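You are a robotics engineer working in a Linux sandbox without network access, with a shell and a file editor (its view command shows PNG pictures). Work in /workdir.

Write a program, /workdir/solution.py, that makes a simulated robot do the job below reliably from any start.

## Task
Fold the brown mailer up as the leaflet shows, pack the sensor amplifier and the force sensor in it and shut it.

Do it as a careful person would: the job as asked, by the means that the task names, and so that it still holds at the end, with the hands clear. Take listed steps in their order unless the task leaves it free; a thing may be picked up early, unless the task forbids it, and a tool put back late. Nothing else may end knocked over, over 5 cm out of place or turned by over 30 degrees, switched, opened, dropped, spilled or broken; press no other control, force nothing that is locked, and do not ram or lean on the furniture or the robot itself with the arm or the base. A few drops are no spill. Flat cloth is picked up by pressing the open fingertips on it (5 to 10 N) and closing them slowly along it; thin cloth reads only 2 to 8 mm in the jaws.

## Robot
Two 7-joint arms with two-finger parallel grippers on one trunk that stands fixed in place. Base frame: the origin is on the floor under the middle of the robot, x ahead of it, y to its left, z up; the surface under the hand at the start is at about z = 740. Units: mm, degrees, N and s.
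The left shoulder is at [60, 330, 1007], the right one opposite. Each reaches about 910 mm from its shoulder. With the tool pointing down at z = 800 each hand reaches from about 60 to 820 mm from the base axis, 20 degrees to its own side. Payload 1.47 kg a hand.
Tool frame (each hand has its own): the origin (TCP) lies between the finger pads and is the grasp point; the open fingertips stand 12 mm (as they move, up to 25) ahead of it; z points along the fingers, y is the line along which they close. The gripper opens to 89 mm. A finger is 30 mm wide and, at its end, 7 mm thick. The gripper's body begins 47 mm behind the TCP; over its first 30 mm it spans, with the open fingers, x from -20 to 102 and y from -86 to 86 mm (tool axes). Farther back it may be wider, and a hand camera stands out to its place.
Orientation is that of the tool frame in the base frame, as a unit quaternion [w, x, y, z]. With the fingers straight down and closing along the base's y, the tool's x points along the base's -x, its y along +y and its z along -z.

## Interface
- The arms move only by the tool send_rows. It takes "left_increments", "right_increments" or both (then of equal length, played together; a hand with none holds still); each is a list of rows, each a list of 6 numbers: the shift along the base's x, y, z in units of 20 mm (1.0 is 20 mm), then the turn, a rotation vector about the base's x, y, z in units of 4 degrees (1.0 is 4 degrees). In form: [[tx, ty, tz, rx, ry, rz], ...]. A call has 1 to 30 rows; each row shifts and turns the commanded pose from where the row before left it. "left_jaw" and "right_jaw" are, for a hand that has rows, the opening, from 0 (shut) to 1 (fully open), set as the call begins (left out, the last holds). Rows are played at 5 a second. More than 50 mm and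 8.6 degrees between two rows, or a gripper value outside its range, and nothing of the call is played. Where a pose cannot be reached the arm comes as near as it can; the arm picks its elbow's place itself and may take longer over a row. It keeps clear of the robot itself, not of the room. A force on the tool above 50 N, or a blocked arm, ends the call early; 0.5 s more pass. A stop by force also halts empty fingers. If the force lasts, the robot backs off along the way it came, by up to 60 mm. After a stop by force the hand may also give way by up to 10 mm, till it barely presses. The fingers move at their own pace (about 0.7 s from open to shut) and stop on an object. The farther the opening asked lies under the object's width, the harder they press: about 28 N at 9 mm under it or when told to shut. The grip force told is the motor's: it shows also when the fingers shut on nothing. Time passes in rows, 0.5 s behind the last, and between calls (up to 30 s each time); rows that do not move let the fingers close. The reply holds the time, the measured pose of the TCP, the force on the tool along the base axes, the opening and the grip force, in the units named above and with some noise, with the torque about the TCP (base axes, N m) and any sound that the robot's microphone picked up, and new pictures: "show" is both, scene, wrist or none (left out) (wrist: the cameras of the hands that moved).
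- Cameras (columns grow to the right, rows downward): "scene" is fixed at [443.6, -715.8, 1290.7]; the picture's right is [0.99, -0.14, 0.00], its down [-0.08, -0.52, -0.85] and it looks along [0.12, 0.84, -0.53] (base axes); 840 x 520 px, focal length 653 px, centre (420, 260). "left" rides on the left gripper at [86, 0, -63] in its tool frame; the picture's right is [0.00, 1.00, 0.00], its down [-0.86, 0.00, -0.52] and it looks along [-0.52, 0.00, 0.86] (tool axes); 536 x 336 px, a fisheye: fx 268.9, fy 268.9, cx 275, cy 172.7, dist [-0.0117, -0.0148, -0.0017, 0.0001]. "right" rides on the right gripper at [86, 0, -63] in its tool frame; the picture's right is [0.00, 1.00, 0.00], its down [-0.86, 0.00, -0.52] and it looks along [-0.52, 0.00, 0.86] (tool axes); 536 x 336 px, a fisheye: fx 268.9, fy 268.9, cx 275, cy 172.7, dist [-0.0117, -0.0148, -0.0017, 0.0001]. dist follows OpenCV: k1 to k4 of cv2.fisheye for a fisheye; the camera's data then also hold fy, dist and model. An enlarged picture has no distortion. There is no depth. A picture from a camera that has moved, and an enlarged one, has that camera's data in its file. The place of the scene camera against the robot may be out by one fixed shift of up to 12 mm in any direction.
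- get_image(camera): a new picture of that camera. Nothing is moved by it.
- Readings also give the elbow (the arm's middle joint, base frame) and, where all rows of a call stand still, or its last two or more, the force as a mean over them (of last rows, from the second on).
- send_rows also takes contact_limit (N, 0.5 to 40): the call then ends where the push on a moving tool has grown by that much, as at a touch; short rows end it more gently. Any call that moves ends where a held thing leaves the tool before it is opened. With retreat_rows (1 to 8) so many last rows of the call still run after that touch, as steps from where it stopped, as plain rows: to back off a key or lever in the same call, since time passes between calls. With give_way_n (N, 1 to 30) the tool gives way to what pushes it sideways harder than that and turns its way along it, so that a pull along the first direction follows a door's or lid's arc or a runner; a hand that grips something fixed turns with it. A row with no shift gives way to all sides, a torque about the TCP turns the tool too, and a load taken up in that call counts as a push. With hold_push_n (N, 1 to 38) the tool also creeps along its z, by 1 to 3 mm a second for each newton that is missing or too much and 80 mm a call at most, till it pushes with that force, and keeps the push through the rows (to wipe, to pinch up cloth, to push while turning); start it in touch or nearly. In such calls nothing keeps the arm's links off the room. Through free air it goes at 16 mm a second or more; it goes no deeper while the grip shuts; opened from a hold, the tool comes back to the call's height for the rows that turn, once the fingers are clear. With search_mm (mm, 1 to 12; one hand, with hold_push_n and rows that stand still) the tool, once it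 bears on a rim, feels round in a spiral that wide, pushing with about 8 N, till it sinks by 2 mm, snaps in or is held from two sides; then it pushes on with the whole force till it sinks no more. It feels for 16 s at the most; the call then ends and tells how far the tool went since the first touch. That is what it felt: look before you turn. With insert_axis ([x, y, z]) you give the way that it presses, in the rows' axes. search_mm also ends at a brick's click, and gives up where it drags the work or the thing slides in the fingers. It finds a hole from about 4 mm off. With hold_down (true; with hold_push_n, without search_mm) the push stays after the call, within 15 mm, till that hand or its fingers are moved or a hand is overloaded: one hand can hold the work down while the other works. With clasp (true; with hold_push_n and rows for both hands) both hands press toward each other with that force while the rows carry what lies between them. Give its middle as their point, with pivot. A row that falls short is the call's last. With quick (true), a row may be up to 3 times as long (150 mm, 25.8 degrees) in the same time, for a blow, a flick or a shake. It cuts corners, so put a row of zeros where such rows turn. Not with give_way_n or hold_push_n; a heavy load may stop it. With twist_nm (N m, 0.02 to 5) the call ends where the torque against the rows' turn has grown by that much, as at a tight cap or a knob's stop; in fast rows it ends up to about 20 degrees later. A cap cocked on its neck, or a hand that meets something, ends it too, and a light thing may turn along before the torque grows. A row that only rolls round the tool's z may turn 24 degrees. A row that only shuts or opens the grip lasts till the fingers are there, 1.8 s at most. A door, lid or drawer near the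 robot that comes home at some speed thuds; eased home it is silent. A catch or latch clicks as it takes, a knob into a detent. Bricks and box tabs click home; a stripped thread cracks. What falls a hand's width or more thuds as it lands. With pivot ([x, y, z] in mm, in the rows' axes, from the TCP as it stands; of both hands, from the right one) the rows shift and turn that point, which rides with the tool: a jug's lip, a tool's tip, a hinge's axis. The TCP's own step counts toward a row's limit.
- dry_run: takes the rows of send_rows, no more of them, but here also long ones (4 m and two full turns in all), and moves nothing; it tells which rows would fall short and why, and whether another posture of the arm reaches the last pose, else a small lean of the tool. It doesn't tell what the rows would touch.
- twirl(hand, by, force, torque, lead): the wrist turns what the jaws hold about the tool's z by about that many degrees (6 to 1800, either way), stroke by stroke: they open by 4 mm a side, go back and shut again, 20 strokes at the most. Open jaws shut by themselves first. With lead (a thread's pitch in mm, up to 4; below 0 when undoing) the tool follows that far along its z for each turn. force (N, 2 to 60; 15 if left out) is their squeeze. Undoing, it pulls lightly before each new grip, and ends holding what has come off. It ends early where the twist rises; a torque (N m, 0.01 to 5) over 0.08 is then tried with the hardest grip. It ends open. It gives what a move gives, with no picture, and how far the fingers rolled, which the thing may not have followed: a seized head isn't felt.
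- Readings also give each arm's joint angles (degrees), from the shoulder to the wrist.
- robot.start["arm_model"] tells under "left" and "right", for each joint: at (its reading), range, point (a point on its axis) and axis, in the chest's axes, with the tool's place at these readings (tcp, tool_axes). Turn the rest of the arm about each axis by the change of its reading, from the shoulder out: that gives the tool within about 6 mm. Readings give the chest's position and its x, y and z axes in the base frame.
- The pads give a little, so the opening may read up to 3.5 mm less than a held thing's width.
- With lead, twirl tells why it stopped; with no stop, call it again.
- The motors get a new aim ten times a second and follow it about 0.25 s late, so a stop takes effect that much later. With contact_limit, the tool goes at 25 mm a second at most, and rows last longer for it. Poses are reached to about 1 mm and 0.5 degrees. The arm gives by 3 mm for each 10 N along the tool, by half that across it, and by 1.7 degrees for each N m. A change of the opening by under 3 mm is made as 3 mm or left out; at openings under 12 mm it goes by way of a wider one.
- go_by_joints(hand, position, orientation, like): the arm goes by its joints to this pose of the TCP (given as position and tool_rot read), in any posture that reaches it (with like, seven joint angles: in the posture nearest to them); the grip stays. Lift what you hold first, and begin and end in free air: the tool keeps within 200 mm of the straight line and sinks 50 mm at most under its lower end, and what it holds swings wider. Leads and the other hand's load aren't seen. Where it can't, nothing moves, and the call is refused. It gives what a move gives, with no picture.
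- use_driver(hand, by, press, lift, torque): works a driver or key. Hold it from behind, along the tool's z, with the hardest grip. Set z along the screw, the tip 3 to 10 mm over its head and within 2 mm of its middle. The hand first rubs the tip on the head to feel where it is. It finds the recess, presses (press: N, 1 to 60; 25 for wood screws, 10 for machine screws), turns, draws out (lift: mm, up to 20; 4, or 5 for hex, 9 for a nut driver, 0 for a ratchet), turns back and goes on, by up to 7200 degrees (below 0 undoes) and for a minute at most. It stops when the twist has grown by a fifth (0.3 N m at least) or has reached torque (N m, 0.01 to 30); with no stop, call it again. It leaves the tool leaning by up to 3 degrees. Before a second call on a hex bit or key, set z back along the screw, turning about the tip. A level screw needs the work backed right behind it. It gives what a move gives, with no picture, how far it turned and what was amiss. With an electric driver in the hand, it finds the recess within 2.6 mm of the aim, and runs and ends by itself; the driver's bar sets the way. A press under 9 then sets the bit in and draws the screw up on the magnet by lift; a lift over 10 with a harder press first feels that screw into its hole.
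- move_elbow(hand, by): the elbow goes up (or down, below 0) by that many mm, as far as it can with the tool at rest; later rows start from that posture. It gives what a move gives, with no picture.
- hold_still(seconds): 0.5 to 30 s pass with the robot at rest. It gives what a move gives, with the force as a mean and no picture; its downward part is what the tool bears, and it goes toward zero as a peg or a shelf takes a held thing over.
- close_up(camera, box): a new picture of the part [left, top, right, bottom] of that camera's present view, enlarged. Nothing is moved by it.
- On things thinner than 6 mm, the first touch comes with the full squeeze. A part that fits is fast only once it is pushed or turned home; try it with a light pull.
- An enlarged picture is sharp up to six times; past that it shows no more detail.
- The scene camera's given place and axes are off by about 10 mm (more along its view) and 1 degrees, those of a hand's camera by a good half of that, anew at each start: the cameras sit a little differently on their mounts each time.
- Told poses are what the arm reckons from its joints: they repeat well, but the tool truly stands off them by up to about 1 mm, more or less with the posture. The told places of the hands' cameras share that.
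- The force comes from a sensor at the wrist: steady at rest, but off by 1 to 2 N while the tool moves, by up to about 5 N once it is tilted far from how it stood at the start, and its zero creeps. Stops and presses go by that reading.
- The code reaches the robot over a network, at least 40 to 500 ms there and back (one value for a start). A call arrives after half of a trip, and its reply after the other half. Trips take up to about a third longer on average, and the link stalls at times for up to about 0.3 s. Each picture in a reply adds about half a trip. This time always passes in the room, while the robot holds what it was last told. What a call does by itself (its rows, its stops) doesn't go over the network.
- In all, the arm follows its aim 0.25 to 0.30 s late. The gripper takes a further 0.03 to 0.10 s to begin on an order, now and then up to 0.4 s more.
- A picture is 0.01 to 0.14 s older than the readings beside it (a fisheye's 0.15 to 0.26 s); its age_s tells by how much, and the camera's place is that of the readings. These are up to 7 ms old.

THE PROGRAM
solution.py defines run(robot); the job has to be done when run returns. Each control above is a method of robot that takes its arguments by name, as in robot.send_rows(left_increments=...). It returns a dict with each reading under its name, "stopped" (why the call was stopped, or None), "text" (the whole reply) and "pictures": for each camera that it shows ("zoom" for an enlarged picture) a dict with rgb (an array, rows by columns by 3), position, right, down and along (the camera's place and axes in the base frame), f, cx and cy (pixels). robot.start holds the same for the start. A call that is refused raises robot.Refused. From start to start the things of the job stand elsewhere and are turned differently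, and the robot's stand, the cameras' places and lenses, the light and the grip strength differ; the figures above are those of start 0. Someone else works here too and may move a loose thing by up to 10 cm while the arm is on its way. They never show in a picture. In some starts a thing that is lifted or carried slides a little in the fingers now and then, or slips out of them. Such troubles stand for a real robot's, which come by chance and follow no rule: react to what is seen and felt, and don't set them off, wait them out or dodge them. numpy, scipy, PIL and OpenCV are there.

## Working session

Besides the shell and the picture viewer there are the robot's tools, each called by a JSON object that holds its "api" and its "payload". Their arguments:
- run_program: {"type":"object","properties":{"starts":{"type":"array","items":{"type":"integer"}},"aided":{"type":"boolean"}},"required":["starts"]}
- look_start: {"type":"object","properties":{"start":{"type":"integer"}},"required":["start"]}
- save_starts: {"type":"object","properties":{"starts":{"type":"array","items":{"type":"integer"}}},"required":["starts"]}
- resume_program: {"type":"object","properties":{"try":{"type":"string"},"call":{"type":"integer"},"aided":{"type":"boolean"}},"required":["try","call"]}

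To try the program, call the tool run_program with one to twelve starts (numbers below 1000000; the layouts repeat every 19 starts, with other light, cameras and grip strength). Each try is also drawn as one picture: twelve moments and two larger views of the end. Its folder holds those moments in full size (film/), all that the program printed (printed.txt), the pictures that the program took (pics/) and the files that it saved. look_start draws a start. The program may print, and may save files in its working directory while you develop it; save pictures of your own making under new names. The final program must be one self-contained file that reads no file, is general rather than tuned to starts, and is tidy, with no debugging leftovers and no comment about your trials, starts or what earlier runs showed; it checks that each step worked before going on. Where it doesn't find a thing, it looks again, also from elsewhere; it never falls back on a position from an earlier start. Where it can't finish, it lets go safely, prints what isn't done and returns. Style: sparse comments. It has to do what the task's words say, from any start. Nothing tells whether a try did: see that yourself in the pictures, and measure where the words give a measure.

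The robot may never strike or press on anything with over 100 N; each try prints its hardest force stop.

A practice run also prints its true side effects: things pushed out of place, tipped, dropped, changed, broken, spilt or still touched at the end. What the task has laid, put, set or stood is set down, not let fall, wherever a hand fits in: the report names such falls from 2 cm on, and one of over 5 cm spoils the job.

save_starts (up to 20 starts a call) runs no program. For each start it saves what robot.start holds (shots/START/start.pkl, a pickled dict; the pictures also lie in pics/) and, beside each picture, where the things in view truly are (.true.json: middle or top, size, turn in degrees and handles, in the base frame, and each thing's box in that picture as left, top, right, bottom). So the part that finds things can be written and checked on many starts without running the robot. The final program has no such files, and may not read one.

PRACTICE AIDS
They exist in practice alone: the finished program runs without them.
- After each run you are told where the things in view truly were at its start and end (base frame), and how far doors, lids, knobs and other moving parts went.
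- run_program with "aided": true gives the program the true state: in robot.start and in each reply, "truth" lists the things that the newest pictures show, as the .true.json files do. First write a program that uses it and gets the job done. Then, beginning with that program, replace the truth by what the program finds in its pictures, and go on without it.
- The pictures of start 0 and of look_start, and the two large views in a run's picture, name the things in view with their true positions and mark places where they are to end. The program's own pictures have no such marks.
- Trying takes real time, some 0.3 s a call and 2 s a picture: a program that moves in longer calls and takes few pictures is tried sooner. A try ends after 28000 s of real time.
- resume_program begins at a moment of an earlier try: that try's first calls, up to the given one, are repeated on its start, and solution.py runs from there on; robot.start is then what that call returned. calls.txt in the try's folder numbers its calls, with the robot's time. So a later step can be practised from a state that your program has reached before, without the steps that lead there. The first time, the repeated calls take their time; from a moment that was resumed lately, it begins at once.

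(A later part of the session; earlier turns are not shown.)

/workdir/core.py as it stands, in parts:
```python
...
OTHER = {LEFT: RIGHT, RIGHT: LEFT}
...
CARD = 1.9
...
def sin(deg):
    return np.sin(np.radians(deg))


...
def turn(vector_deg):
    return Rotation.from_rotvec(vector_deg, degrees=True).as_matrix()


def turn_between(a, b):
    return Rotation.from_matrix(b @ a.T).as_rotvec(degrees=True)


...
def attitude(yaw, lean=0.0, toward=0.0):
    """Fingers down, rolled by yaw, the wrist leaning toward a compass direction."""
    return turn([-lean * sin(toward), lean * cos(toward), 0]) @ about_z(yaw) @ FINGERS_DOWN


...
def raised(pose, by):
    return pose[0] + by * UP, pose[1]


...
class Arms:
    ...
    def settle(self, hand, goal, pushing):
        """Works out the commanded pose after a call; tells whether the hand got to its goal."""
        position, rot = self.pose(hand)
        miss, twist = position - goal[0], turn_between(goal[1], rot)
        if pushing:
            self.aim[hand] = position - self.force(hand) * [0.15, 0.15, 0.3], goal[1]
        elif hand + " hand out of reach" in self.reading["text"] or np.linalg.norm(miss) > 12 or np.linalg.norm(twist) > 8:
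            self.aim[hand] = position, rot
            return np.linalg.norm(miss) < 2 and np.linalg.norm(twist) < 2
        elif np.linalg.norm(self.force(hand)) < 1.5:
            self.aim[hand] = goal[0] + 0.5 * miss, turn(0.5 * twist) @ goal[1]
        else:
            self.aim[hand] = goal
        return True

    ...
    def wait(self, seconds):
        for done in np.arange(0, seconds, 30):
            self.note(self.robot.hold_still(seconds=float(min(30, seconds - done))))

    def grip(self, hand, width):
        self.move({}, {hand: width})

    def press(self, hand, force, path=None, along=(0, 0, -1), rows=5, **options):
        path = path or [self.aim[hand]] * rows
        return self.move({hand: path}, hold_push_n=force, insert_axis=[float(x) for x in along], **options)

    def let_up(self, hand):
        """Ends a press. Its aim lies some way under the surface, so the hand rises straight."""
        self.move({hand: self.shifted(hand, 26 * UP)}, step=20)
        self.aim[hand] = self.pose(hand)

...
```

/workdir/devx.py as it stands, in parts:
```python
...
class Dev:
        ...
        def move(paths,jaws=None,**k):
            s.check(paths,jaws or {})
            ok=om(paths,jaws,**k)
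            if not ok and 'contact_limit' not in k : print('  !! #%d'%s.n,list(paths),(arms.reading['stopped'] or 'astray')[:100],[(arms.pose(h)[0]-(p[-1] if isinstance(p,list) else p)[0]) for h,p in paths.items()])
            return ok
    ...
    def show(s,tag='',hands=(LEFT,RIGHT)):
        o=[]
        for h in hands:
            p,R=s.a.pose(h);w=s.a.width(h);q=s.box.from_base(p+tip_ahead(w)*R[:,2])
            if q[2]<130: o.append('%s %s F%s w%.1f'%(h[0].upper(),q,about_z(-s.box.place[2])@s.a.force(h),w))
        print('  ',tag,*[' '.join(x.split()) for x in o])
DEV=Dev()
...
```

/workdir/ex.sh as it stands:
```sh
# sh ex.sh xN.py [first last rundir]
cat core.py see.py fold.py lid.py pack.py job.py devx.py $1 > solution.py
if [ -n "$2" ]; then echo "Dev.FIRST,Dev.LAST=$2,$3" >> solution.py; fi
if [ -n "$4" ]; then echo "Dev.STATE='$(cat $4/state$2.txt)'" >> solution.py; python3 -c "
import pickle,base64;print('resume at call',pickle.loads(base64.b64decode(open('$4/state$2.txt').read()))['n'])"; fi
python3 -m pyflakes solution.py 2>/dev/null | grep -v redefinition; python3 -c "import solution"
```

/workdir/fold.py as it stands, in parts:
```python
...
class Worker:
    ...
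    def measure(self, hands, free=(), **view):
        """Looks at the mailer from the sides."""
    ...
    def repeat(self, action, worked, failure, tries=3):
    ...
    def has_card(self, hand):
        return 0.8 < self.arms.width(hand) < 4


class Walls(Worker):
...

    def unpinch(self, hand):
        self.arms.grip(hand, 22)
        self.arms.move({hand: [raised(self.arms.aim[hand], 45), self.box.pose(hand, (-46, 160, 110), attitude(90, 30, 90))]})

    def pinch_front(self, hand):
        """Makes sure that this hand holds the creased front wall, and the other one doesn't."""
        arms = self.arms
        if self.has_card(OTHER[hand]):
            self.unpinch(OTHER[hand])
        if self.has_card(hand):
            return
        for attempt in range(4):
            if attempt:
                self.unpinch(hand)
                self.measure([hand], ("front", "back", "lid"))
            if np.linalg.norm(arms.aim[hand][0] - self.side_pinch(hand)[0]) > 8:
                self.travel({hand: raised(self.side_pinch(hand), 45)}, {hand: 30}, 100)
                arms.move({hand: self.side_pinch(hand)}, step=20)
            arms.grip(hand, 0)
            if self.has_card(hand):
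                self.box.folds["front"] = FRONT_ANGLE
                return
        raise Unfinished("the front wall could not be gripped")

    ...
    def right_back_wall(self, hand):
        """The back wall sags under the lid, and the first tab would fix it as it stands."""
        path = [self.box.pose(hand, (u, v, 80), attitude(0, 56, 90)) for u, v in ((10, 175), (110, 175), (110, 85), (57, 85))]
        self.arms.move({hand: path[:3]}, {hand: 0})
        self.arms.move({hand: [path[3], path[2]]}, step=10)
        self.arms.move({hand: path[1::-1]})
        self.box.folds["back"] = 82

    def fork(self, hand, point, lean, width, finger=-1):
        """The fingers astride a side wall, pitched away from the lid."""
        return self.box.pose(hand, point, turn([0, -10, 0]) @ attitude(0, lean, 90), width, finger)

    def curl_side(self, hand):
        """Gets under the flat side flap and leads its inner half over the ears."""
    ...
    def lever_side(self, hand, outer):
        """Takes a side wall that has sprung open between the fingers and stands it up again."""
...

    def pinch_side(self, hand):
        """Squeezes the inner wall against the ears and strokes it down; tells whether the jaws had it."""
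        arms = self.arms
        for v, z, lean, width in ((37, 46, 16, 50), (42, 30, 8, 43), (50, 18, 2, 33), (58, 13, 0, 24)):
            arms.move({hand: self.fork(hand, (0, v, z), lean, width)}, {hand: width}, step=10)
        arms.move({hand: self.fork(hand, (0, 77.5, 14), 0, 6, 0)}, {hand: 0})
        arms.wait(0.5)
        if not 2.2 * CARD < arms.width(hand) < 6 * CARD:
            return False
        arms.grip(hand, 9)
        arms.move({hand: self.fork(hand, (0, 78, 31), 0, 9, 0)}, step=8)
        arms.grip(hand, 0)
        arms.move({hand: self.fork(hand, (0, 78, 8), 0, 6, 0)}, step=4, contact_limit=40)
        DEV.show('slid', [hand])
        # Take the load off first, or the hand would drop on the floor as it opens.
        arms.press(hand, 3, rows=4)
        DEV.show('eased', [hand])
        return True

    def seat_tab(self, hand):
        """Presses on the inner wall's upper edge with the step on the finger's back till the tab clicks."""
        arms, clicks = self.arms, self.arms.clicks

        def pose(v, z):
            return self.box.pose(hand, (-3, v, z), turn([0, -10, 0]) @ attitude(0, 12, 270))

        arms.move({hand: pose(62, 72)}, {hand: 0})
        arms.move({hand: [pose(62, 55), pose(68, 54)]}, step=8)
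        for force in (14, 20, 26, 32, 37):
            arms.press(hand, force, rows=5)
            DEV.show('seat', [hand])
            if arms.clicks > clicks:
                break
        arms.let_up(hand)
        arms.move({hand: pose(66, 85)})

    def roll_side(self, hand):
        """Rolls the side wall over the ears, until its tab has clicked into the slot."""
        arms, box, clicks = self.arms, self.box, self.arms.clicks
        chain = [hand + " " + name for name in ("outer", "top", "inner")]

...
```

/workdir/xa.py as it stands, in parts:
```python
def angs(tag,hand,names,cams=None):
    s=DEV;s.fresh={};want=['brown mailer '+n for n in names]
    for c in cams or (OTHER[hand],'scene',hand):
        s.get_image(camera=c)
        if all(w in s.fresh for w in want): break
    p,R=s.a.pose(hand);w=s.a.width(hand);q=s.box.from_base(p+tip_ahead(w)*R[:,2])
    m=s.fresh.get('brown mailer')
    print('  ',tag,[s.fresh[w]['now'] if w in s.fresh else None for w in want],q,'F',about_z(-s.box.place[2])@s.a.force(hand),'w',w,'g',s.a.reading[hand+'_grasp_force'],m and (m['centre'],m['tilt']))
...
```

```bash
cd /workdir; mkdir -p old/c9; cp core.py see.py fold.py lid.py pack.py job.py devx.py old/c9/; python3 - <<'EOF'
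s=open('fold.py').read()
a=s.index("    def pinch_side(self, hand):")
s=s[:a]+'''    def pinch_side(self, hand):
        """Squeezes the inner wall against the ears and strokes it down, so that its tab enters the slot."""
        arms = self.arms

        def pinch(z, rock=0, width=6):
            return self.box.pose(hand, (15 * sin(rock), 78, z), turn([0, -10 - rock, 0]) @ attitude(0), width)

        for v, z, lean, width in ((37, 46, 16, 50), (42, 30, 8, 43), (50, 18, 2, 33), (58, 13, 0, 24)):
            arms.move({hand: self.fork(hand, (0, v, z), lean, width)}, {hand: width}, step=10)
        arms.move({hand: pinch(14)}, {hand: 0})
        arms.wait(0.5)
        if 2.2 * CARD < arms.width(hand) < 6 * CARD:
            arms.grip(hand, 9)
            arms.move({hand: pinch(35, width=9)}, step=8)
            arms.grip(hand, 0)
            # Rocking lets the pads slip under a moderate force.
            stroke = [pinch(z, (0, 4, 8, 4)[z % 4]) for z in range(24, -1, -1)]
            arms.move({hand: stroke}, step=4, contact_limit=40)
            DEV.show('slid', [hand])
            # Take the load off first, or the hand would drop on the floor as it opens.
            arms.press(hand, 3, rows=4)
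        arms.grip(hand, max(20, arms.width(hand) + 5))
        arms.move({hand: [self.fork(hand, (-3, 78.2, 72), 0, 20, 0), self.beside(hand)]})

    def beside(self, hand):
        return self.box.pose(hand, (-30, 130, 100), attitude(30, 15, 135))

    def seat_tab(self, hand):
        """Presses on the inner wall's upper edge with the step on the finger's back till the tab clicks."""
        arms, clicks = self.arms, self.arms.clicks

        def pose(v, z):
            return self.box.pose(hand, (-3, v, z), turn([0, -10, 0]) @ attitude(0, 12, 270))

        self.unpinch(OTHER[hand])
        arms.move({hand: [self.beside(hand), pose(62, 72)]}, {hand: 0})
        arms.move({hand: [pose(62, 55), pose(68, 54)]}, step=8)
        for force in (14, 22, 30, 37):
            arms.press(hand, force, rows=5)
            DEV.show('seat', [hand])
            if arms.clicks > clicks:
                break
        arms.let_up(hand)
        arms.move({hand: [pose(66, 85), self.beside(hand)]})

    def roll_side(self, hand):
        """Rolls the side wall over the ears, until its tab has clicked into the slot."""
        arms, box, clicks = self.arms, self.box, self.arms.clicks
        chain = [hand + " " + name for name in ("outer", "top", "inner")]
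        back_is_loose = OTHER[hand] + " outer" not in box.folds

        def advance():
            outer = box.folds.get(chain[0], 0)
            self.pinch_front(OTHER[hand])
            box.folds.update(dict.fromkeys(chain, 90))
            if outer < 20:
                self.curl_side(hand)
                return self.pinch_side(hand)
            if back_is_loose:
                self.right_back_wall(hand)
            if outer > 78:
                return self.seat_tab(hand)
            self.lever_side(hand, outer)
            self.pinch_side(hand)

        def seated():
            if arms.clicks > clicks:
                box.folds.update(dict.fromkeys(["front", "back", hand + " front ear", hand + " back ear"], 88.5))
            self.measure([hand], (chain[0], "lid") if arms.clicks > clicks else (*chain, "back", "lid"))
            return arms.clicks > clicks and box.folds[chain[0]] > 78

        self.repeat(advance, seated, "the %s wall's tab would not click in" % hand, 8)
        box.folds.update(dict.fromkeys(chain, 90))
        self.unpinch(OTHER[hand])
'''
s=s.replace('''    def unpinch(self, hand):
        self.arms.grip(hand, 22)
        self.arms.move({hand: [raised(self.arms.aim[hand], 45), self.box.pose(hand, (-46, 160, 110), attitude(90, 30, 90))]})
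''','''    def leave_front(self, hand):
        self.arms.grip(hand, 22)
        self.arms.move({hand: [raised(self.arms.aim[hand], 45), self.box.pose(hand, (-46, 160, 110), attitude(90, 30, 90))]})

    def unpinch(self, hand):
        if self.has_card(hand):
            self.leave_front(hand)
''')
s=s.replace('''        if self.has_card(OTHER[hand]):
            self.unpinch(OTHER[hand])
''','''        self.unpinch(OTHER[hand])
''')
s=s.replace('''            if attempt:
                self.unpinch(hand)
''','''            if attempt:
                self.leave_front(hand)
''')
s=s.replace('''"""The back wall sags under the lid, and the first tab would fix it as it stands."""''','''"""Pushes the back wall upright. While it leans back, its ear keeps the first side wall from going home."""''')
open('fold.py','w').write(s)
s=open('core.py').read()
s=s.replace('''        position, rot = self.pose(hand)
        miss, twist = position - goal[0], turn_between(goal[1], rot)
        if pushing:
            self.aim[hand] = position - self.force(hand) * [0.15, 0.15, 0.3], goal[1]
        elif hand + " hand out of reach" in self.reading["text"] or np.linalg.norm(miss) > 12 or np.linalg.norm(twist) > 8:
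''','''        position, rot = self.pose(hand)
        miss, twist = position - goal[0], turn_between(goal[1], rot)
        give = self.force(hand) * [0.15, 0.15, 0.3]
        if pushing:
            self.aim[hand] = position - give, goal[1]
        elif hand + " hand out of reach" in self.reading["text"] or np.linalg.norm(miss - give) > 12 or np.linalg.norm(twist) > 8:
''')
open('core.py','w').write(s)
EOF
cat > x10.py <<'EOF'
def pinch_side(self,hand,f=Walls.pinch_side):
    f(self,hand)
    angs('after',hand,[hand+' '+n for n in ('outer wall','wall top','inner wall')]+['back wall'],(OTHER[hand],'scene',hand))
Walls.pinch_side=pinch_side
EOF
cat xa.py >> x10.py; sh ex.sh x10.py 0 3
```

```text
(no output)
```

```bash
cd /workdir; sh ex.sh x10.py
```

```text
(no output)
```

{"api": "run_program", "payload": {"starts": [36,42,45,46,47,48,49,51], "aided": true}}

```text
start 36: the program ran to its end; ended at 828 s after 478 calls; force stops 0; side effects: none; picture: runs/063_start36/film.png
truly, at the start (base frame, mm): brown mailer middle [517.0, 63.0, 741.0], turned -96.0 degrees; sensor amplifier middle [739.0, 337.0, 748.0], turned -39.0 degrees; brown mailer inside top [521.0, 63.0, 742.0], turned -96.0 degrees; force sensor middle [666.0, -116.0, 749.0], turned 62.0 degrees; brown mailer right inner wall middle [500.0, -108.0, 741.0], turned to -0.0 degrees (shut 90.0, open 0.0); brown mailer right wall top middle [503.0, -78.0, 741.0], turned to -0.0 degrees (shut 90.0, open 0.0); brown mailer right front ear middle [435.0, -28.0, 741.0], turned to -0.0 degrees (shut 90.0, open 0.0); brown mailer right outer wall middle [506.0, -46.0, 741.0], turned to -0.0 degrees (shut 90.0, open 0.0); brown mailer right back ear middle [580.0, -42.0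, 741.0], turned to 0.0 degrees (shut 90.0, open 0.0); brown mailer front wall middle [443.0, 70.0, 741.0], turned to 0.0 degrees (shut 90.0, open 0.0); brown mailer right lid wing middle [657.0, -45.0, 741.0], turned to 0.0 degrees (shut 90.0, open 0.0); brown mailer back wall middle [592.0, 56.0, 741.0], turned to -0.0 degrees (shut 90.0, open 0.0); brown mailer lid middle [665.0, 48.0, 741.0], turned to -0.0 degrees (shut 90.0, open 0.0); brown mailer left front ear middle [454.0, 168.0, 741.0], turned to -0.0 degrees (shut 90.0, open 0.0)
truly, at the end (base frame, mm): brown mailer right wall top middle [464.0, -134.0, 799.0], turned to 94.2 degrees (shut 90.0, open 0.0); brown mailer right outer wall middle [464.0, -136.0, 770.0], turned to 89.6 degrees (shut 90.0, open 0.0); brown mailer right lid wing middle [465.0, -128.0, 775.0], turned to 89.0 degrees (shut 90.0, open 0.0); brown mailer right inner wall middle [464.0, -131.0, 770.0], turned to 85.0 degrees (shut 90.0, open 0.0); brown mailer left wall top middle [465.0, 23.0, 799.0], turned to 94.2 degrees (shut 90.0, open 0.0); brown mailer left lid wing middle [465.0, 17.0, 775.0], turned to 90.1 degrees (shut 90.0, open 0.0); brown mailer left outer wall middle [465.0, 26.0, 770.0], turned to 89.6 degrees (shut 90.0, open 0.0); brown mailer left inner wall middle [465.0, 21.0, 770.0], turned to 85.1 degrees (shut 90.0, open 0.0); brown mailer lid middle [464.0, -55.0, 797.0], turned to 91.5 degrees (shut 90.0, open 0.0); brown mailer front wall middle [418.0, -55.0, 769.0], turned to 89.2 degrees (shut 90.0, open 0.0); brown mailer back wall middle [510.0, -55.0, 770.0], turned to 91.2 degrees (shut 90.0, open 0.0); drive cover middle [648.0, -479.0, 749.0], turned -115.0 degrees; lobed disc middle [593.0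, -594.0, 745.0], turned -70.0 degrees; output flange middle [683.0, -600.0, 767.0], turned -90.0 degrees; red bridge middle [578.0, 480.0, 745.0], turned -75.0 degrees; end cap middle [673.0, 450.0, 747.0], turned -90.0 degrees
truly, parts that move: brown mailer right inner wall turns from 90 (shut) to 0 (open) degrees: -0 at the start, -0 to 115.2 on the way, 85 at the end; brown mailer right wall top turns from 90 (shut) to 0 (open) degrees: -0 at the start, -0 to 96.2 on the way, 94.2 at the end; brown mailer right front ear turns from 90 (shut) to 0 (open) degrees: -0 at the start, -4.5 to 143.4 on the way, 89.4 at the end; brown mailer right outer wall turns from 90 (shut) to 0 (open) degrees: -0 at the start, -2.6 to 90.4 on the way, 89.6 at the end; brown mailer right back ear turns from 90 (shut) to 0 (open) degrees: 0 at the start, 0 to 142.4 on the way, 89.4 at the end; brown mailer front wall turns from 90 (shut) to 0 (open) degrees: 0 at the start, -33.5 to 141.7 on the way, 89.2 at the end; brown mailer right lid wing turns from 90 (shut) to 0 (open) degrees: 0 at the start, -0.1 to 150.5 on the way, 89 at the end; brown mailer back wall turns from 90 (shut) to 0 (open) degrees: -0 at the start, -0 to 91.3 on the way, 91.2 at the end
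The mailer is folded, packed and shut.

start 42: the program ran to its end; ended at 867 s after 451 calls; force stops 0; side effects: none; picture: runs/063_start42/film.png
truly, at the start (base frame, mm): brown mailer middle [490.0, -86.0, 741.0], turned -130.0 degrees; sensor amplifier middle [556.0, 241.0, 748.0], turned 156.0 degrees; brown mailer inside top [493.0, -88.0, 742.0], turned -130.0 degrees; force sensor middle [544.0, -281.0, 751.0], turned 60.0 degrees; brown mailer right lid wing middle [545.0, -253.0, 741.0], turned to -0.0 degrees (shut 90.0, open 0.0); brown mailer right back ear middle [483.0, -208.0, 741.0], turned to 0.0 degrees (shut 90.0, open 0.0); brown mailer right inner wall middle [380.0, -218.0, 741.0], turned to -0.0 degrees (shut 90.0, open 0.0); brown mailer right wall top middle [400.0, -195.0, 741.0], turned to -0.0 degrees (shut 90.0, open 0.0); brown mailer right outer wall middle [420.0, -170.0, 741.0], turned to -0.0 degrees (shut 90.0, open 0.0); brown mailer lid middle [604.0, -181.0, 741.0], turned to -0.0 degrees (shut 90.0, open 0.0); brown mailer back wall middle [548.0, -134.0, 741.0], turned to 0.0 degrees (shut 90.0, open 0.0); brown mailer tuck flap middle [659.0, -226.0, 741.0], turned to 0.0 degrees (shut 90.0, open 0.0); brown mailer right front ear middle [371.0, -115.0, 741.0], turned to 0.0 degrees (shut 90.0, open 0.0); brown mailer left front ear middle [496.0, 37.0, 741.0], turned to -0.0 degrees (shut 90.0, open 0.0); brown mailer front wall middle [432.0, -38.0, 741.0], turned to 0.0 degrees (shut 90.0, open 0.0); brown mailer left lid wing middle [665.0, -109.0, 741.0], turned to 0.0 degrees (shut 90.0, open 0.0)
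truly, at the end (base frame, mm): brown mailer right wall top middle [465.0, -136.0, 799.0], turned to 87.6 degrees (shut 90.0, open 0.0); brown mailer right outer wall middle [465.0, -138.0, 770.0], turned to 89.5 degrees (shut 90.0, open 0.0); brown mailer right lid wing middle [465.0, -130.0, 775.0], turned to 89.3 degrees (shut 90.0, open 0.0); brown mailer right inner wall middle [465.0, -133.0, 771.0], turned to 91.7 degrees (shut 90.0, open 0.0); brown mailer left wall top middle [466.0, 22.0, 799.0], turned to 94.1 degrees (shut 90.0, open 0.0); brown mailer left lid wing middle [467.0, 16.0, 775.0], turned to 89.0 degrees (shut 90.0, open 0.0); brown mailer left outer wall middle [466.0, 24.0, 770.0], turned to 89.6 degrees (shut 90.0, open 0.0); brown mailer left inner wall middle [466.0, 19.0, 770.0], turned to 85.1 degrees (shut 90.0, open 0.0); brown mailer lid middle [465.0, -57.0, 797.0], turned to 91.5 degrees (shut 90.0, open 0.0); brown mailer front wall middle [419.0, -56.0, 769.0], turned to 89.2 degrees (shut 90.0, open 0.0); brown mailer back wall middle [511.0, -57.0, 770.0], turned to 91.2 degrees (shut 90.0, open 0.0); red bridge middle [528.0, 380.0, 745.0], turned -75.0 degrees; end cap middle [623.0, 350.0, 747.0], turned -90.0 degrees; drive cover middle [598.0, -579.0, 749.0], turned -115.0 degrees; end cap middle [623.0, 405.0, 747.0], turned -90.0 degrees; mailer leaflet middle [865.0, -42.0, 873.0], turned -80.0 degrees
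truly, parts that move: brown mailer right lid wing turns from 90 (shut) to 0 (open) degrees: -0 at the start, -0.5 to 152.7 on the way, 89.3 at the end; brown mailer right back ear turns from 90 (shut) to 0 (open) degrees: 0 at the start, 0 to 146.1 on the way, 89.4 at the end; brown mailer right inner wall turns from 90 (shut) to 0 (open) degrees: -0 at the start, -0 to 105.7 on the way, 91.7 at the end; brown mailer right wall top turns from 90 (shut) to 0 (open) degrees: -0 at the start, -0 to 88.7 on the way, 87.6 at the end; brown mailer right outer wall turns from 90 (shut) to 0 (open) degrees: -0 at the start, -3.7 to 90.3 on the way, 89.5 at the end; brown mailer lid turns from 90 (shut) to 0 (open) degrees: -0 at the start, -1.3 to 91.5 on the way, 91.5 at the end; brown mailer back wall turns from 90 (shut) to 0 (open) degrees: 0 at the start, -0.1 to 142.7 on the way, 91.2 at the end; brown mailer tuck flap turns from 90 (shut) to 0 (open) degrees: 0 at the start, 0 to 126.4 on the way, 88.1 at the end
The mailer is folded, packed and shut.

start 45: the program ran to its end; ended at 783 s after 444 calls; force stops 0; side effects: none; picture: runs/063_start45/film.png
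truly, at the start (base frame, mm): brown mailer middle [449.0, -135.0, 741.0], turned -122.0 degrees; sensor amplifier middle [647.0, 141.0, 748.0], turned -178.0 degrees; brown mailer inside top [452.0, -137.0, 742.0], turned -122.0 degrees; force sensor middle [663.0, -288.0, 750.0], turned -151.0 degrees; brown mailer left front ear middle [438.0, -13.0, 741.0], turned to -0.0 degrees (shut 90.0, open 0.0); brown mailer left inner wall middle [539.0, 11.0, 741.0], turned to -0.0 degrees (shut 90.0, open 0.0); brown mailer left wall top middle [523.0, -15.0, 741.0], turned to -0.0 degrees (shut 90.0, open 0.0); brown mailer left outer wall middle [507.0, -42.0, 741.0], turned to -0.0 degrees (shut 90.0, open 0.0); brown mailer right inner wall middle [358.0, -281.0, 741.0], turned to -0.0 degrees (shut 90.0, open 0.0); brown mailer right wall top middle [374.0, -255.0, 741.0], turned to -0.0 degrees (shut 90.0, open 0.0); brown mailer right outer wall middle [391.0, -229.0, 741.0], turned to 0.0 degrees (shut 90.0, open 0.0); red bridge middle [478.0, 330.0, 745.0], turned -75.0 degrees; end cap middle [573.0, 300.0, 747.0], turned -90.0 degrees; brown mailer right back ear middle [459.0, -257.0, 741.0], turned to 0.0 degrees (shut 90.0, open 0.0); brown mailer right front ear middle [335.0, -180.0, 741.0], turned to -0.0 degrees (shut 90.0, open 0.0); brown mailer front wall middle [385.0, -96.0, 741.0], turned to -0.0 degrees (shut 90.0, open 0.0)
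truly, at the end (base frame, mm): brown mailer right wall top middle [464.0, -158.0, 799.0], turned to 96.1 degrees (shut 90.0, open 0.0); brown mailer right outer wall middle [464.0, -160.0, 770.0], turned to 89.6 degrees (shut 90.0, open 0.0); brown mailer right lid wing middle [464.0, -152.0, 775.0], turned to 89.0 degrees (shut 90.0, open 0.0); brown mailer right inner wall middle [464.0, -155.0, 770.0], turned to 83.1 degrees (shut 90.0, open 0.0); brown mailer left wall top middle [462.0, 0.0, 799.0], turned to 94.5 degrees (shut 90.0, open 0.0); brown mailer left lid wing middle [463.0, -6.0, 775.0], turned to 89.0 degrees (shut 90.0, open 0.0); brown mailer left outer wall middle [462.0, 2.0, 770.0], turned to 89.6 degrees (shut 90.0, open 0.0); brown mailer left inner wall middle [462.0, -3.0, 770.0], turned to 84.8 degrees (shut 90.0, open 0.0); brown mailer lid middle [463.0, -79.0, 797.0], turned to 91.5 degrees (shut 90.0, open 0.0); brown mailer front wall middle [417.0, -80.0, 769.0], turned to 89.2 degrees (shut 90.0, open 0.0); brown mailer back wall middle [509.0, -79.0, 770.0], turned to 91.2 degrees (shut 90.0, open 0.0); end cap middle [573.0, 300.0, 747.0], turned -90.0 degrees; red bridge middle [478.0, 330.0, 745.0], turned -75.0 degrees; end cap middle [573.0, 355.0, 747.0], turned -90.0 degrees; drive cover middle [548.0, -629.0, 749.0], turned -115.0 degrees; mailer leaflet middle [862.0, -123.0, 873.0], turned -90.0 degrees
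truly, parts that move: brown mailer left front ear turns from 90 (shut) to 0 (open) degrees: -0 at the start, -5.7 to 141.8 on the way, 89.4 at the end; brown mailer left inner wall turns from 90 (shut) to 0 (open) degrees: -0 at the start, -0 to 106 on the way, 84.8 at the end; brown mailer left wall top turns from 90 (shut) to 0 (open) degrees: -0 at the start, -0 to 103.4 on the way, 94.5 at the end; brown mailer left outer wall turns from 90 (shut) to 0 (open) degrees: -0 at the start, -2.8 to 90.4 on the way, 89.6 at the end; brown mailer right inner wall turns from 90 (shut) to 0 (open) degrees: -0 at the start, -0 to 108.5 on the way, 83.1 at the end; brown mailer right wall top turns from 90 (shut) to 0 (open) degrees: -0 at the start, -0 to 96.9 on the way, 96.1 at the end; brown mailer right outer wall turns from 90 (shut) to 0 (open) degrees: 0 at the start, -2.7 to 90.4 on the way, 89.6 at the end; brown mailer right back ear turns from 90 (shut) to 0 (open) degrees: 0 at the start, 0 to 142.7 on the way, 89.4 at the end
The mailer is folded, packed and shut.

start 46: the program ran to its end; ended at 732 s after 432 calls; force stops 0; side effects: none; picture: runs/063_start46/film.png
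truly, at the start (base frame, mm): brown mailer middle [438.0, -110.0, 741.0], turned -69.0 degrees; sensor amplifier middle [503.0, 167.0, 748.0], turned -162.0 degrees; brown mailer inside top [441.0, -108.0, 742.0], turned -69.0 degrees; force sensor middle [617.0, -254.0, 749.0], turned -75.0 degrees; brown mailer right front ear middle [404.0, -228.0, 741.0], turned to -0.0 degrees (shut 90.0, open 0.0); brown mailer right outer wall middle [477.0, -213.0, 741.0], turned to -0.0 degrees (shut 90.0, open 0.0); brown mailer right wall top middle [488.0, -242.0, 741.0], turned to -0.0 degrees (shut 90.0, open 0.0); brown mailer front wall middle [368.0, -136.0, 741.0], turned to 0.0 degrees (shut 90.0, open 0.0); brown mailer right inner wall middle [499.0, -270.0, 741.0], turned to -0.0 degrees (shut 90.0, open 0.0); brown mailer right back ear middle [541.0, -175.0, 741.0], turned to 0.0 degrees (shut 90.0, open 0.0); brown mailer left inner wall middle [376.0, 51.0, 741.0], turned to -0.0 degrees (shut 90.0, open 0.0); brown mailer left wall top middle [387.0, 22.0, 741.0], turned to -0.0 degrees (shut 90.0, open 0.0); brown mailer left back ear middle [471.0, 8.0, 741.0], turned to 0.0 degrees (shut 90.0, open 0.0); brown mailer left lid wing middle [544.0, 31.0, 741.0], turned to 0.0 degrees (shut 90.0, open 0.0); brown mailer back wall middle [508.0, -83.0, 741.0], turned to -0.0 degrees (shut 90.0, open 0.0); brown mailer left outer wall middle [398.0, -7.0, 741.0], turned to -0.0 degrees (shut 90.0, open 0.0)
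truly, at the end (base frame, mm): brown mailer right wall top middle [458.0, -158.0, 799.0], turned to 94.1 degrees (shut 90.0, open 0.0); brown mailer right outer wall middle [458.0, -160.0, 770.0], turned to 89.6 degrees (shut 90.0, open 0.0); brown mailer right lid wing middle [459.0, -152.0, 775.0], turned to 89.0 degrees (shut 90.0, open 0.0); brown mailer right inner wall middle [458.0, -155.0, 770.0], turned to 85.2 degrees (shut 90.0, open 0.0); brown mailer left wall top middle [462.0, 0.0, 799.0], turned to 94.4 degrees (shut 90.0, open 0.0); brown mailer left lid wing middle [462.0, -6.0, 775.0], turned to 89.0 degrees (shut 90.0, open 0.0); brown mailer left outer wall middle [462.0, 2.0, 770.0], turned to 89.6 degrees (shut 90.0, open 0.0); brown mailer left inner wall middle [462.0, -3.0, 770.0], turned to 84.9 degrees (shut 90.0, open 0.0); brown mailer lid middle [460.0, -79.0, 797.0], turned to 91.5 degrees (shut 90.0, open 0.0); brown mailer front wall middle [414.0, -78.0, 769.0], turned to 89.2 degrees (shut 90.0, open 0.0); brown mailer back wall middle [505.0, -80.0, 770.0], turned to 91.2 degrees (shut 90.0, open 0.0); end cap middle [573.0, 300.0, 747.0], turned -90.0 degrees; red bridge middle [478.0, 330.0, 745.0], turned -75.0 degrees; drive cover middle [548.0, -629.0, 749.0], turned -115.0 degrees; mailer leaflet middle [850.0, -102.0, 873.0], turned -90.0 degrees
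truly, parts that move: brown mailer right front ear turns from 90 (shut) to 0 (open) degrees: -0 at the start, -4.5 to 142.5 on the way, 89.4 at the end; brown mailer right outer wall turns from 90 (shut) to 0 (open) degrees: -0 at the start, -3.4 to 90.4 on the way, 89.6 at the end; brown mailer right wall top turns from 90 (shut) to 0 (open) degrees: -0 at the start, -0 to 95.9 on the way, 94.1 at the end; brown mailer front wall turns from 90 (shut) to 0 (open) degrees: 0 at the start, -34.1 to 141.8 on the way, 89.2 at the end; brown mailer right inner wall turns from 90 (shut) to 0 (open) degrees: -0 at the start, -0 to 108.4 on the way, 85.2 at the end; brown mailer right back ear turns from 90 (shut) to 0 (open) degrees: 0 at the start, 0 to 143.8 on the way, 89.4 at the end; brown mailer left inner wall turns from 90 (shut) to 0 (open) degrees: -0 at the start, -0 to 105.5 on the way, 84.9 at the end; brown mailer left wall top turns from 90 (shut) to 0 (open) degrees: -0 at the start, -0 to 103.7 on the way, 94.4 at the end
The mailer is folded, packed and shut.

start 47: the program ran to its end; ended at 845 s after 482 calls; force stops 0; side effects: none; picture: runs/063_start47/film.png
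truly, at the start (base frame, mm): brown mailer middle [535.0, -211.0, 741.0], turned -105.0 degrees; sensor amplifier middle [718.0, 46.0, 748.0], turned 23.0 degrees; brown mailer inside top [539.0, -213.0, 742.0], turned -105.0 degrees; force sensor middle [734.0, -313.0, 751.0], turned -38.0 degrees; brown mailer right front ear middle [439.0, -287.0, 741.0], turned to 0.0 degrees (shut 90.0, open 0.0); brown mailer front wall middle [463.0, -192.0, 741.0], turned to 0.0 degrees (shut 90.0, open 0.0); brown mailer right outer wall middle [506.0, -318.0, 741.0], turned to 0.0 degrees (shut 90.0, open 0.0); brown mailer right wall top middle [498.0, -348.0, 741.0], turned to -0.0 degrees (shut 90.0, open 0.0); holder base middle [578.0, 450.0, 806.0], turned -90.0 degrees; brown mailer right inner wall middle [490.0, -377.0, 741.0], turned to -0.0 degrees (shut 90.0, open 0.0); brown mailer left front ear middle [491.0, -97.0, 741.0], turned to -0.0 degrees (shut 90.0, open 0.0); brown mailer right back ear middle [580.0, -326.0, 741.0], turned to 0.0 degrees (shut 90.0, open 0.0); brown mailer back wall middle [608.0, -231.0, 741.0], turned to 0.0 degrees (shut 90.0, open 0.0); brown mailer left outer wall middle [564.0, -105.0, 741.0], turned to -0.0 degrees (shut 90.0, open 0.0); red bridge middle [528.0, 280.0, 745.0], turned -75.0 degrees; brown mailer left wall top middle [573.0, -75.0, 741.0], turned to -0.0 degrees (shut 90.0, open 0.0)
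truly, at the end (base frame, mm): brown mailer right wall top middle [464.0, -191.0, 799.0], turned to 94.9 degrees (shut 90.0, open 0.0); brown mailer right outer wall middle [464.0, -193.0, 770.0], turned to 89.6 degrees (shut 90.0, open 0.0); brown mailer right lid wing middle [465.0, -185.0, 775.0], turned to 89.0 degrees (shut 90.0, open 0.0); brown mailer right inner wall middle [464.0, -188.0, 770.0], turned to 84.4 degrees (shut 90.0, open 0.0); brown mailer left wall top middle [466.0, -33.0, 799.0], turned to 93.9 degrees (shut 90.0, open 0.0); brown mailer left lid wing middle [466.0, -39.0, 775.0], turned to 89.0 degrees (shut 90.0, open 0.0); brown mailer left outer wall middle [466.0, -31.0, 770.0], turned to 89.6 degrees (shut 90.0, open 0.0); brown mailer left inner wall middle [466.0, -36.0, 770.0], turned to 85.4 degrees (shut 90.0, open 0.0); brown mailer lid middle [465.0, -112.0, 797.0], turned to 91.5 degrees (shut 90.0, open 0.0); brown mailer front wall middle [419.0, -112.0, 769.0], turned to 89.2 degrees (shut 90.0, open 0.0); brown mailer back wall middle [510.0, -113.0, 770.0], turned to 91.2 degrees (shut 90.0, open 0.0); red bridge middle [528.0, 280.0, 745.0], turned -75.0 degrees; end cap middle [623.0, 250.0, 747.0], turned -90.0 degrees; drive cover middle [598.0, -679.0, 749.0], turned -115.0 degrees
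truly, parts that move: brown mailer right front ear turns from 90 (shut) to 0 (open) degrees: 0 at the start, -5.6 to 143.1 on the way, 89.4 at the end; brown mailer front wall turns from 90 (shut) to 0 (open) degrees: 0 at the start, -33.6 to 142.8 on the way, 89.2 at the end; brown mailer right outer wall turns from 90 (shut) to 0 (open) degrees: 0 at the start, -3.1 to 90.4 on the way, 89.6 at the end; brown mailer right wall top turns from 90 (shut) to 0 (open) degrees: -0 at the start, -0 to 96.4 on the way, 94.9 at the end; brown mailer right inner wall turns from 90 (shut) to 0 (open) degrees: -0 at the start, -0 to 105.9 on the way, 84.4 at the end; brown mailer left front ear turns from 90 (shut) to 0 (open) degrees: -0 at the start, -5.6 to 142.5 on the way, 89.4 at the end; brown mailer right back ear turns from 90 (shut) to 0 (open) degrees: 0 at the start, 0 to 145.3 on the way, 89.4 at the end; brown mailer back wall turns from 90 (shut) to 0 (open) degrees: 0 at the start, 0 to 91.3 on the way, 91.2 at the end
The mailer is folded, packed and shut.

start 48: the program ran to its end; ended at 859 s after 472 calls; force stops 0; side effects: none; picture: runs/063_start48/film.png
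truly, at the start (base frame, mm): brown mailer middle [543.0, -39.0, 741.0], turned -117.0 degrees; sensor amplifier middle [687.0, 157.0, 748.0], turned 40.0 degrees; brown mailer inside top [547.0, -40.0, 742.0], turned -117.0 degrees; force sensor middle [677.0, -195.0, 751.0], turned 101.0 degrees; brown mailer right inner wall middle [464.0, -191.0, 741.0], turned to -0.0 degrees (shut 90.0, open 0.0); brown mailer right wall top middle [478.0, -164.0, 741.0], turned to -0.0 degrees (shut 90.0, open 0.0); brown mailer right outer wall middle [493.0, -136.0, 741.0], turned to 0.0 degrees (shut 90.0, open 0.0); brown mailer right front ear middle [433.0, -92.0, 741.0], turned to 0.0 degrees (shut 90.0, open 0.0); brown mailer left front ear middle [523.0, 82.0, 741.0], turned to -0.0 degrees (shut 90.0, open 0.0); brown mailer right back ear middle [563.0, -159.0, 741.0], turned to 0.0 degrees (shut 90.0, open 0.0); brown mailer front wall middle [477.0, -4.0, 741.0], turned to -0.0 degrees (shut 90.0, open 0.0); red bridge middle [528.0, 380.0, 745.0], turned -75.0 degrees; brown mailer left wall top middle [608.0, 87.0, 741.0], turned to 0.0 degrees (shut 90.0, open 0.0); brown mailer left inner wall middle [622.0, 114.0, 741.0], turned to -0.0 degrees (shut 90.0, open 0.0); brown mailer left outer wall middle [594.0, 59.0, 741.0], turned to 0.0 degrees (shut 90.0, open 0.0); brown mailer right lid wing middle [633.0, -190.0, 741.0], turned to 0.0 degrees (shut 90.0, open 0.0)
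truly, at the end (base frame, mm): brown mailer right wall top middle [462.0, -135.0, 799.0], turned to 94.6 degrees (shut 90.0, open 0.0); brown mailer right outer wall middle [462.0, -137.0, 770.0], turned to 89.6 degrees (shut 90.0, open 0.0); brown mailer right lid wing middle [462.0, -129.0, 775.0], turned to 89.0 degrees (shut 90.0, open 0.0); brown mailer right inner wall middle [462.0, -132.0, 770.0], turned to 84.7 degrees (shut 90.0, open 0.0); brown mailer left wall top middle [459.0, 23.0, 799.0], turned to 93.9 degrees (shut 90.0, open 0.0); brown mailer left lid wing middle [459.0, 17.0, 775.0], turned to 89.0 degrees (shut 90.0, open 0.0); brown mailer left outer wall middle [459.0, 25.0, 770.0], turned to 89.6 degrees (shut 90.0, open 0.0); brown mailer left inner wall middle [459.0, 20.0, 770.0], turned to 85.3 degrees (shut 90.0, open 0.0); brown mailer lid middle [460.0, -56.0, 797.0], turned to 91.5 degrees (shut 90.0, open 0.0); brown mailer front wall middle [414.0, -57.0, 769.0], turned to 89.2 degrees (shut 90.0, open 0.0); brown mailer back wall middle [506.0, -55.0, 770.0], turned to 91.2 degrees (shut 90.0, open 0.0); red bridge middle [528.0, 380.0, 745.0], turned -75.0 degrees; end cap middle [623.0, 350.0, 747.0], turned -90.0 degrees; drive cover middle [598.0, -579.0, 749.0], turned -115.0 degrees; end cap middle [623.0, 405.0, 747.0], turned -90.0 degrees
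truly, parts that move: brown mailer right inner wall turns from 90 (shut) to 0 (open) degrees: -0 at the start, -0 to 107.9 on the way, 84.7 at the end; brown mailer right wall top turns from 90 (shut) to 0 (open) degrees: -0 at the start, -0.1 to 96.3 on the way, 94.6 at the end; brown mailer right outer wall turns from 90 (shut) to 0 (open) degrees: 0 at the start, -3 to 90.4 on the way, 89.6 at the end; brown mailer right front ear turns from 90 (shut) to 0 (open) degrees: 0 at the start, -4.9 to 144.9 on the way, 89.4 at the end; brown mailer left front ear turns from 90 (shut) to 0 (open) degrees: -0 at the start, -5 to 145.4 on the way, 89.4 at the end; brown mailer right back ear turns from 90 (shut) to 0 (open) degrees: 0 at the start, 0 to 143.6 on the way, 89.4 at the end; brown mailer front wall turns from 90 (shut) to 0 (open) degrees: -0 at the start, -33.3 to 142.2 on the way, 89.2 at the end; brown mailer left wall top turns from 90 (shut) to 0 (open) degrees: 0 at the start, 0 to 102.5 on the way, 93.9 at the end
The mailer is folded, packed and shut.

start 49: the program ran to its end; ended at 678 s after 383 calls; force stops 0; side effects: none; picture: runs/063_start49/film.png
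truly, at the start (base frame, mm): brown mailer middle [491.0, -58.0, 741.0], turned -91.0 degrees; sensor amplifier middle [613.0, 186.0, 748.0], turned 150.0 degrees; brown mailer inside top [495.0, -58.0, 742.0], turned -91.0 degrees; force sensor middle [622.0, -273.0, 749.0], turned -30.0 degrees; brown mailer left inner wall middle [494.0, 114.0, 741.0], turned to -0.0 degrees (shut 90.0, open 0.0); brown mailer left wall top middle [493.0, 83.0, 741.0], turned to -0.0 degrees (shut 90.0, open 0.0); brown mailer left outer wall middle [493.0, 52.0, 741.0], turned to -0.0 degrees (shut 90.0, open 0.0); brown mailer left front ear middle [419.0, 41.0, 741.0], turned to -0.0 degrees (shut 90.0, open 0.0); brown mailer right front ear middle [416.0, -155.0, 741.0], turned to -0.0 degrees (shut 90.0, open 0.0); brown mailer right inner wall middle [488.0, -230.0, 741.0], turned to -0.0 degrees (shut 90.0, open 0.0); brown mailer right wall top middle [489.0, -199.0, 741.0], turned to -0.0 degrees (shut 90.0, open 0.0); brown mailer left back ear middle [566.0, 39.0, 741.0], turned to 0.0 degrees (shut 90.0, open 0.0); brown mailer right outer wall middle [489.0, -168.0, 741.0], turned to -0.0 degrees (shut 90.0, open 0.0); brown mailer front wall middle [416.0, -57.0, 741.0], turned to 0.0 degrees (shut 90.0, open 0.0); brown mailer right back ear middle [563.0, -158.0, 741.0], turned to 0.0 degrees (shut 90.0, open 0.0); brown mailer left lid wing middle [642.0, 33.0, 741.0], turned to 0.0 degrees (shut 90.0, open 0.0)
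truly, at the end (base frame, mm): brown mailer right wall top middle [468.0, -134.0, 799.0], turned to 94.6 degrees (shut 90.0, open 0.0); brown mailer right outer wall middle [468.0, -136.0, 770.0], turned to 89.6 degrees (shut 90.0, open 0.0); brown mailer right lid wing middle [468.0, -128.0, 775.0], turned to 89.0 degrees (shut 90.0, open 0.0); brown mailer right inner wall middle [468.0, -131.0, 770.0], turned to 84.6 degrees (shut 90.0, open 0.0); brown mailer left wall top middle [459.0, 23.0, 799.0], turned to 93.7 degrees (shut 90.0, open 0.0); brown mailer left lid wing middle [460.0, 18.0, 775.0], turned to 89.0 degrees (shut 90.0, open 0.0); brown mailer left outer wall middle [459.0, 26.0, 770.0], turned to 89.5 degrees (shut 90.0, open 0.0); brown mailer left inner wall middle [459.0, 21.0, 770.0], turned to 85.6 degrees (shut 90.0, open 0.0); brown mailer lid middle [464.0, -55.0, 797.0], turned to 91.5 degrees (shut 90.0, open 0.0); brown mailer front wall middle [417.0, -58.0, 769.0], turned to 89.2 degrees (shut 90.0, open 0.0); brown mailer back wall middle [509.0, -53.0, 770.0], turned to 91.2 degrees (shut 90.0, open 0.0); red bridge middle [528.0, 380.0, 745.0], turned -75.0 degrees; end cap middle [623.0, 350.0, 747.0], turned -90.0 degrees; drive cover middle [598.0, -579.0, 749.0], turned -115.0 degrees
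truly, parts that move: brown mailer left inner wall turns from 90 (shut) to 0 (open) degrees: -0 at the start, -0 to 106.5 on the way, 85.6 at the end; brown mailer left wall top turns from 90 (shut) to 0 (open) degrees: -0 at the start, -0 to 102.3 on the way, 93.7 at the end; brown mailer left outer wall turns from 90 (shut) to 0 (open) degrees: -0 at the start, -2.9 to 90.4 on the way, 89.5 at the end; brown mailer left front ear turns from 90 (shut) to 0 (open) degrees: -0 at the start, -4.4 to 144 on the way, 89.4 at the end; brown mailer right front ear turns from 90 (shut) to 0 (open) degrees: -0 at the start, -4.2 to 144.1 on the way, 89.4 at the end; brown mailer right inner wall turns from 90 (shut) to 0 (open) degrees: -0 at the start, -0 to 110.7 on the way, 84.6 at the end; brown mailer right wall top turns from 90 (shut) to 0 (open) degrees: -0 at the start, -0 to 96.3 on the way, 94.6 at the end; brown mailer left back ear turns from 90 (shut) to 0 (open) degrees: 0 at the start, -0.9 to 143.5 on the way, 89.4 at the end
The mailer is folded, packed and shut.

start 51: the program ran to its end; ended at 798 s after 456 calls; force stops 0; side effects: none; picture: runs/063_start51/film.png
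truly, at the start (base frame, mm): brown mailer middle [543.0, -50.0, 741.0], turned -55.0 degrees; sensor amplifier middle [538.0, 203.0, 748.0], turned -30.0 degrees; brown mailer inside top [547.0, -48.0, 742.0], turned -55.0 degrees; force sensor middle [700.0, -214.0, 750.0], turned -178.0 degrees; brown mailer right front ear middle [540.0, -173.0, 741.0], turned to -0.0 degrees (shut 90.0, open 0.0); brown mailer left inner wall middle [445.0, 90.0, 741.0], turned to -0.0 degrees (shut 90.0, open 0.0); brown mailer left wall top middle [462.0, 65.0, 741.0], turned to -0.0 degrees (shut 90.0, open 0.0); brown mailer right wall top middle [625.0, -166.0, 741.0], turned to -0.0 degrees (shut 90.0, open 0.0); brown mailer right inner wall middle [642.0, -191.0, 741.0], turned to -0.0 degrees (shut 90.0, open 0.0); brown mailer right outer wall middle [607.0, -140.0, 741.0], turned to -0.0 degrees (shut 90.0, open 0.0); brown mailer left outer wall middle [480.0, 40.0, 741.0], turned to -0.0 degrees (shut 90.0, open 0.0); brown mailer left back ear middle [547.0, 72.0, 741.0], turned to 0.0 degrees (shut 90.0, open 0.0); brown mailer front wall middle [482.0, -93.0, 741.0], turned to -0.0 degrees (shut 90.0, open 0.0); brown mailer left front ear middle [427.0, -12.0, 741.0], turned to -0.0 degrees (shut 90.0, open 0.0); brown mailer right back ear middle [660.0, -89.0, 741.0], turned to 0.0 degrees (shut 90.0, open 0.0); brown mailer left lid wing middle [612.0, 112.0, 741.0], turned to 0.0 degrees (shut 90.0, open 0.0)
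truly, at the end (base frame, mm): brown mailer right wall top middle [465.0, -130.0, 799.0], turned to 94.8 degrees (shut 90.0, open 0.0); brown mailer right outer wall middle [465.0, -132.0, 770.0], turned to 89.6 degrees (shut 90.0, open 0.0); brown mailer right lid wing middle [465.0, -124.0, 775.0], turned to 89.0 degrees (shut 90.0, open 0.0); brown mailer right inner wall middle [465.0, -127.0, 770.0], turned to 84.4 degrees (shut 90.0, open 0.0); brown mailer left wall top middle [466.0, 27.0, 799.0], turned to 91.7 degrees (shut 90.0, open 0.0); brown mailer left lid wing middle [466.0, 21.0, 775.0], turned to 89.0 degrees (shut 90.0, open 0.0); brown mailer left outer wall middle [466.0, 30.0, 770.0], turned to 89.5 degrees (shut 90.0, open 0.0); brown mailer left inner wall middle [466.0, 24.0, 771.0], turned to 87.5 degrees (shut 90.0, open 0.0); brown mailer lid middle [465.0, -51.0, 797.0], turned to 91.5 degrees (shut 90.0, open 0.0); brown mailer front wall middle [419.0, -51.0, 769.0], turned to 89.2 degrees (shut 90.0, open 0.0); brown mailer back wall middle [511.0, -52.0, 770.0], turned to 91.2 degrees (shut 90.0, open 0.0); red bridge middle [528.0, 380.0, 745.0], turned -75.0 degrees; end cap middle [623.0, 350.0, 747.0], turned -90.0 degrees; drive cover middle [598.0, -579.0, 749.0], turned -115.0 degrees
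truly, parts that move: brown mailer right front ear turns from 90 (shut) to 0 (open) degrees: -0 at the start, -5.8 to 143.8 on the way, 89.4 at the end; brown mailer left inner wall turns from 90 (shut) to 0 (open) degrees: -0 at the start, -0 to 106 on the way, 87.5 at the end; brown mailer left wall top turns from 90 (shut) to 0 (open) degrees: -0 at the start, -0 to 101.5 on the way, 91.7 at the end; brown mailer right wall top turns from 90 (shut) to 0 (open) degrees: -0 at the start, -0.1 to 96.3 on the way, 94.8 at the end; brown mailer right inner wall turns from 90 (shut) to 0 (open) degrees: -0 at the start, -0 to 106.5 on the way, 84.4 at the end; brown mailer right outer wall turns from 90 (shut) to 0 (open) degrees: -0 at the start, -3.2 to 90.4 on the way, 89.6 at the end; brown mailer left outer wall turns from 90 (shut) to 0 (open) degrees: -0 at the start, -3 to 90.4 on the way, 89.5 at the end; brown mailer left back ear turns from 90 (shut) to 0 (open) degrees: 0 at the start, -1.2 to 145.4 on the way, 89.4 at the end
The mailer is folded, packed and shut.
```

```bash
cd /workdir; for r in runs/063_*; do echo $r $(grep -h "table " $r/dev.txt | cut -c1-16) ups $(grep -c " up " $r/dev.txt); sed -n '/== 3/,/== 4/p' $r/dev.txt | grep "slid\|after\|seat\|heard\|asked\|!!\|gap #" | sed 's/  */ /g; s/\] \[.*//; s/w[0-9.]*$//' | cut -c1-70 | tr '\n' ';'; echo; done
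```

```text
runs/063_start36 table 0.0975 ups 2
 slid R [ 5.9 -76.9 11.8] F[-0.3 -5.6 23. ] ; after [51.1, 42.0, 66.8, 78.7; slid R [ 6.1 -77.1 12.2] F[-1. -7. 25.7] ; after [51.3, 41.7, 68.4, 79.2; slid R [ 4.7 -76.6 12.7] F[-1.1 -6.9 25.2] ; after [89.6, 73.7, 105.4, 79.4; #313 heard: click; seat R [ -2.7 -66.7 49.2] F[-2.5 -1.5 13.1] ; #342 heard: click; slid L [ 5.2 76.6 16. ] F[-3.7 12.2 30.2] ; after [89.5, 94.7, 84.5, 89.2;
runs/063_start42 table 2.2975 ups 3
 #282 heard: click; slid R [ 5.8 -77. 12.9] F[-1.5 -8.1 27.9] ; after [89.5, 87.4, 91.9, 87.7; #315 heard: click; slid L [ 5.4 76.3 14.7] F[-1.2 8.3 26. ] ; after [89.5, 94.8, 84.4, 89.1;
runs/063_start45 table 1.0975 ups 2
 slid R [ 5. -76.4 11.6] F[-0.7 -5.3 24.3] ; after [89.5, 81.7, 97.5, 80.7; #264 heard: click; seat R [ -3. -66.5 50.4] F[-2.2 -1.6 11.3] ; #294 heard: click; slid L [ 5.1 77.2 15.7] F[-1.2 10.4 27.8] ; after [89.5, 94.8, 84.5, 89.7;
runs/063_start46 table -0.002 ups 2
 slid R [ 5.1 -77. 10.1] F[-0.5 -6.1 20.2] ; after [89.6, 75.3, 103.8, 79.8; #265 heard: click; seat R [ -2.3 -66.7 47.7] F[-4. -2.5 14.5] ; #294 heard: click; slid L [ 5.3 76.5 16. ] F[-3.5 10.7 31.2] ; after [89.5, 94.8, None, 89.2;
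runs/063_start47 table 0.9975 ups 2
 slid R [ 5.4 -76.8 12.9] F[ 0.1 -7.3 26.1] ; after [89.5, 82.9, 96.4, 80.9; #317 heard: click; seat R [ -3.5 -66.9 49.8] F[-2.8 -2.3 13.8] ; #346 heard: click; slid L [ 5.6 76.5 15.3] F[-2.9 9.7 26.4] ; after [89.5, 94.8, 84.5, 89.3;
runs/063_start48 table -0.002 ups 2
 slid R [ 2.2 -78.1 4.4] F[ 0.6 -3.6 11.3] ; after [50.1, 46.1, 62.7, 80.1; slid R [ 4.5 -77.1 9.2] F[ 1.7 -6.4 19.7] ; after [89.6, 76.6, 102.5, 79.8; #305 heard: click; seat R [ -2.6 -66.8 49.4] F[-1.6 -1.2 13.8] ; #334 heard: click; slid L [ 4.9 76.5 12.9] F[-0.7 7.9 23.3] ; after [89.5, 94.6, None, 89.2;
runs/063_start49 table 0.1975 ups 2
 #203 row 25 (right hand): the force on the tool changed by as much as; slid R [ 5. -77.5 18.8] F[-0.6 -1.6 2.3] ; after [89.6, 73.3, 105.7, 79.1; #218 heard: click; seat R [ -3.1 -66.3 49.7] F[-4.2 -0.8 12.3] ; #247 heard: click; slid L [ 5.2 76.4 16.6] F[-3.9 9.9 30.5] ; after [89.5, 94.8, 84.5, 89.1;
runs/063_start51 table 0.2975 ups 2
 slid R [ 5.4 -77.1 11. ] F[-0.2 -7.1 21.9] ; after [89.5, 81.6, 97.6, 81.0; #291 heard: click; seat R [ -2.6 -66.9 49.5] F[-1.9 -0.7 11.6] ; #320 heard: click; slid L [ 5. 76.6 13.1] F[-0.7 6.4 23.4] ; after [89.5, 92.6, 86.7, 89.4;
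```

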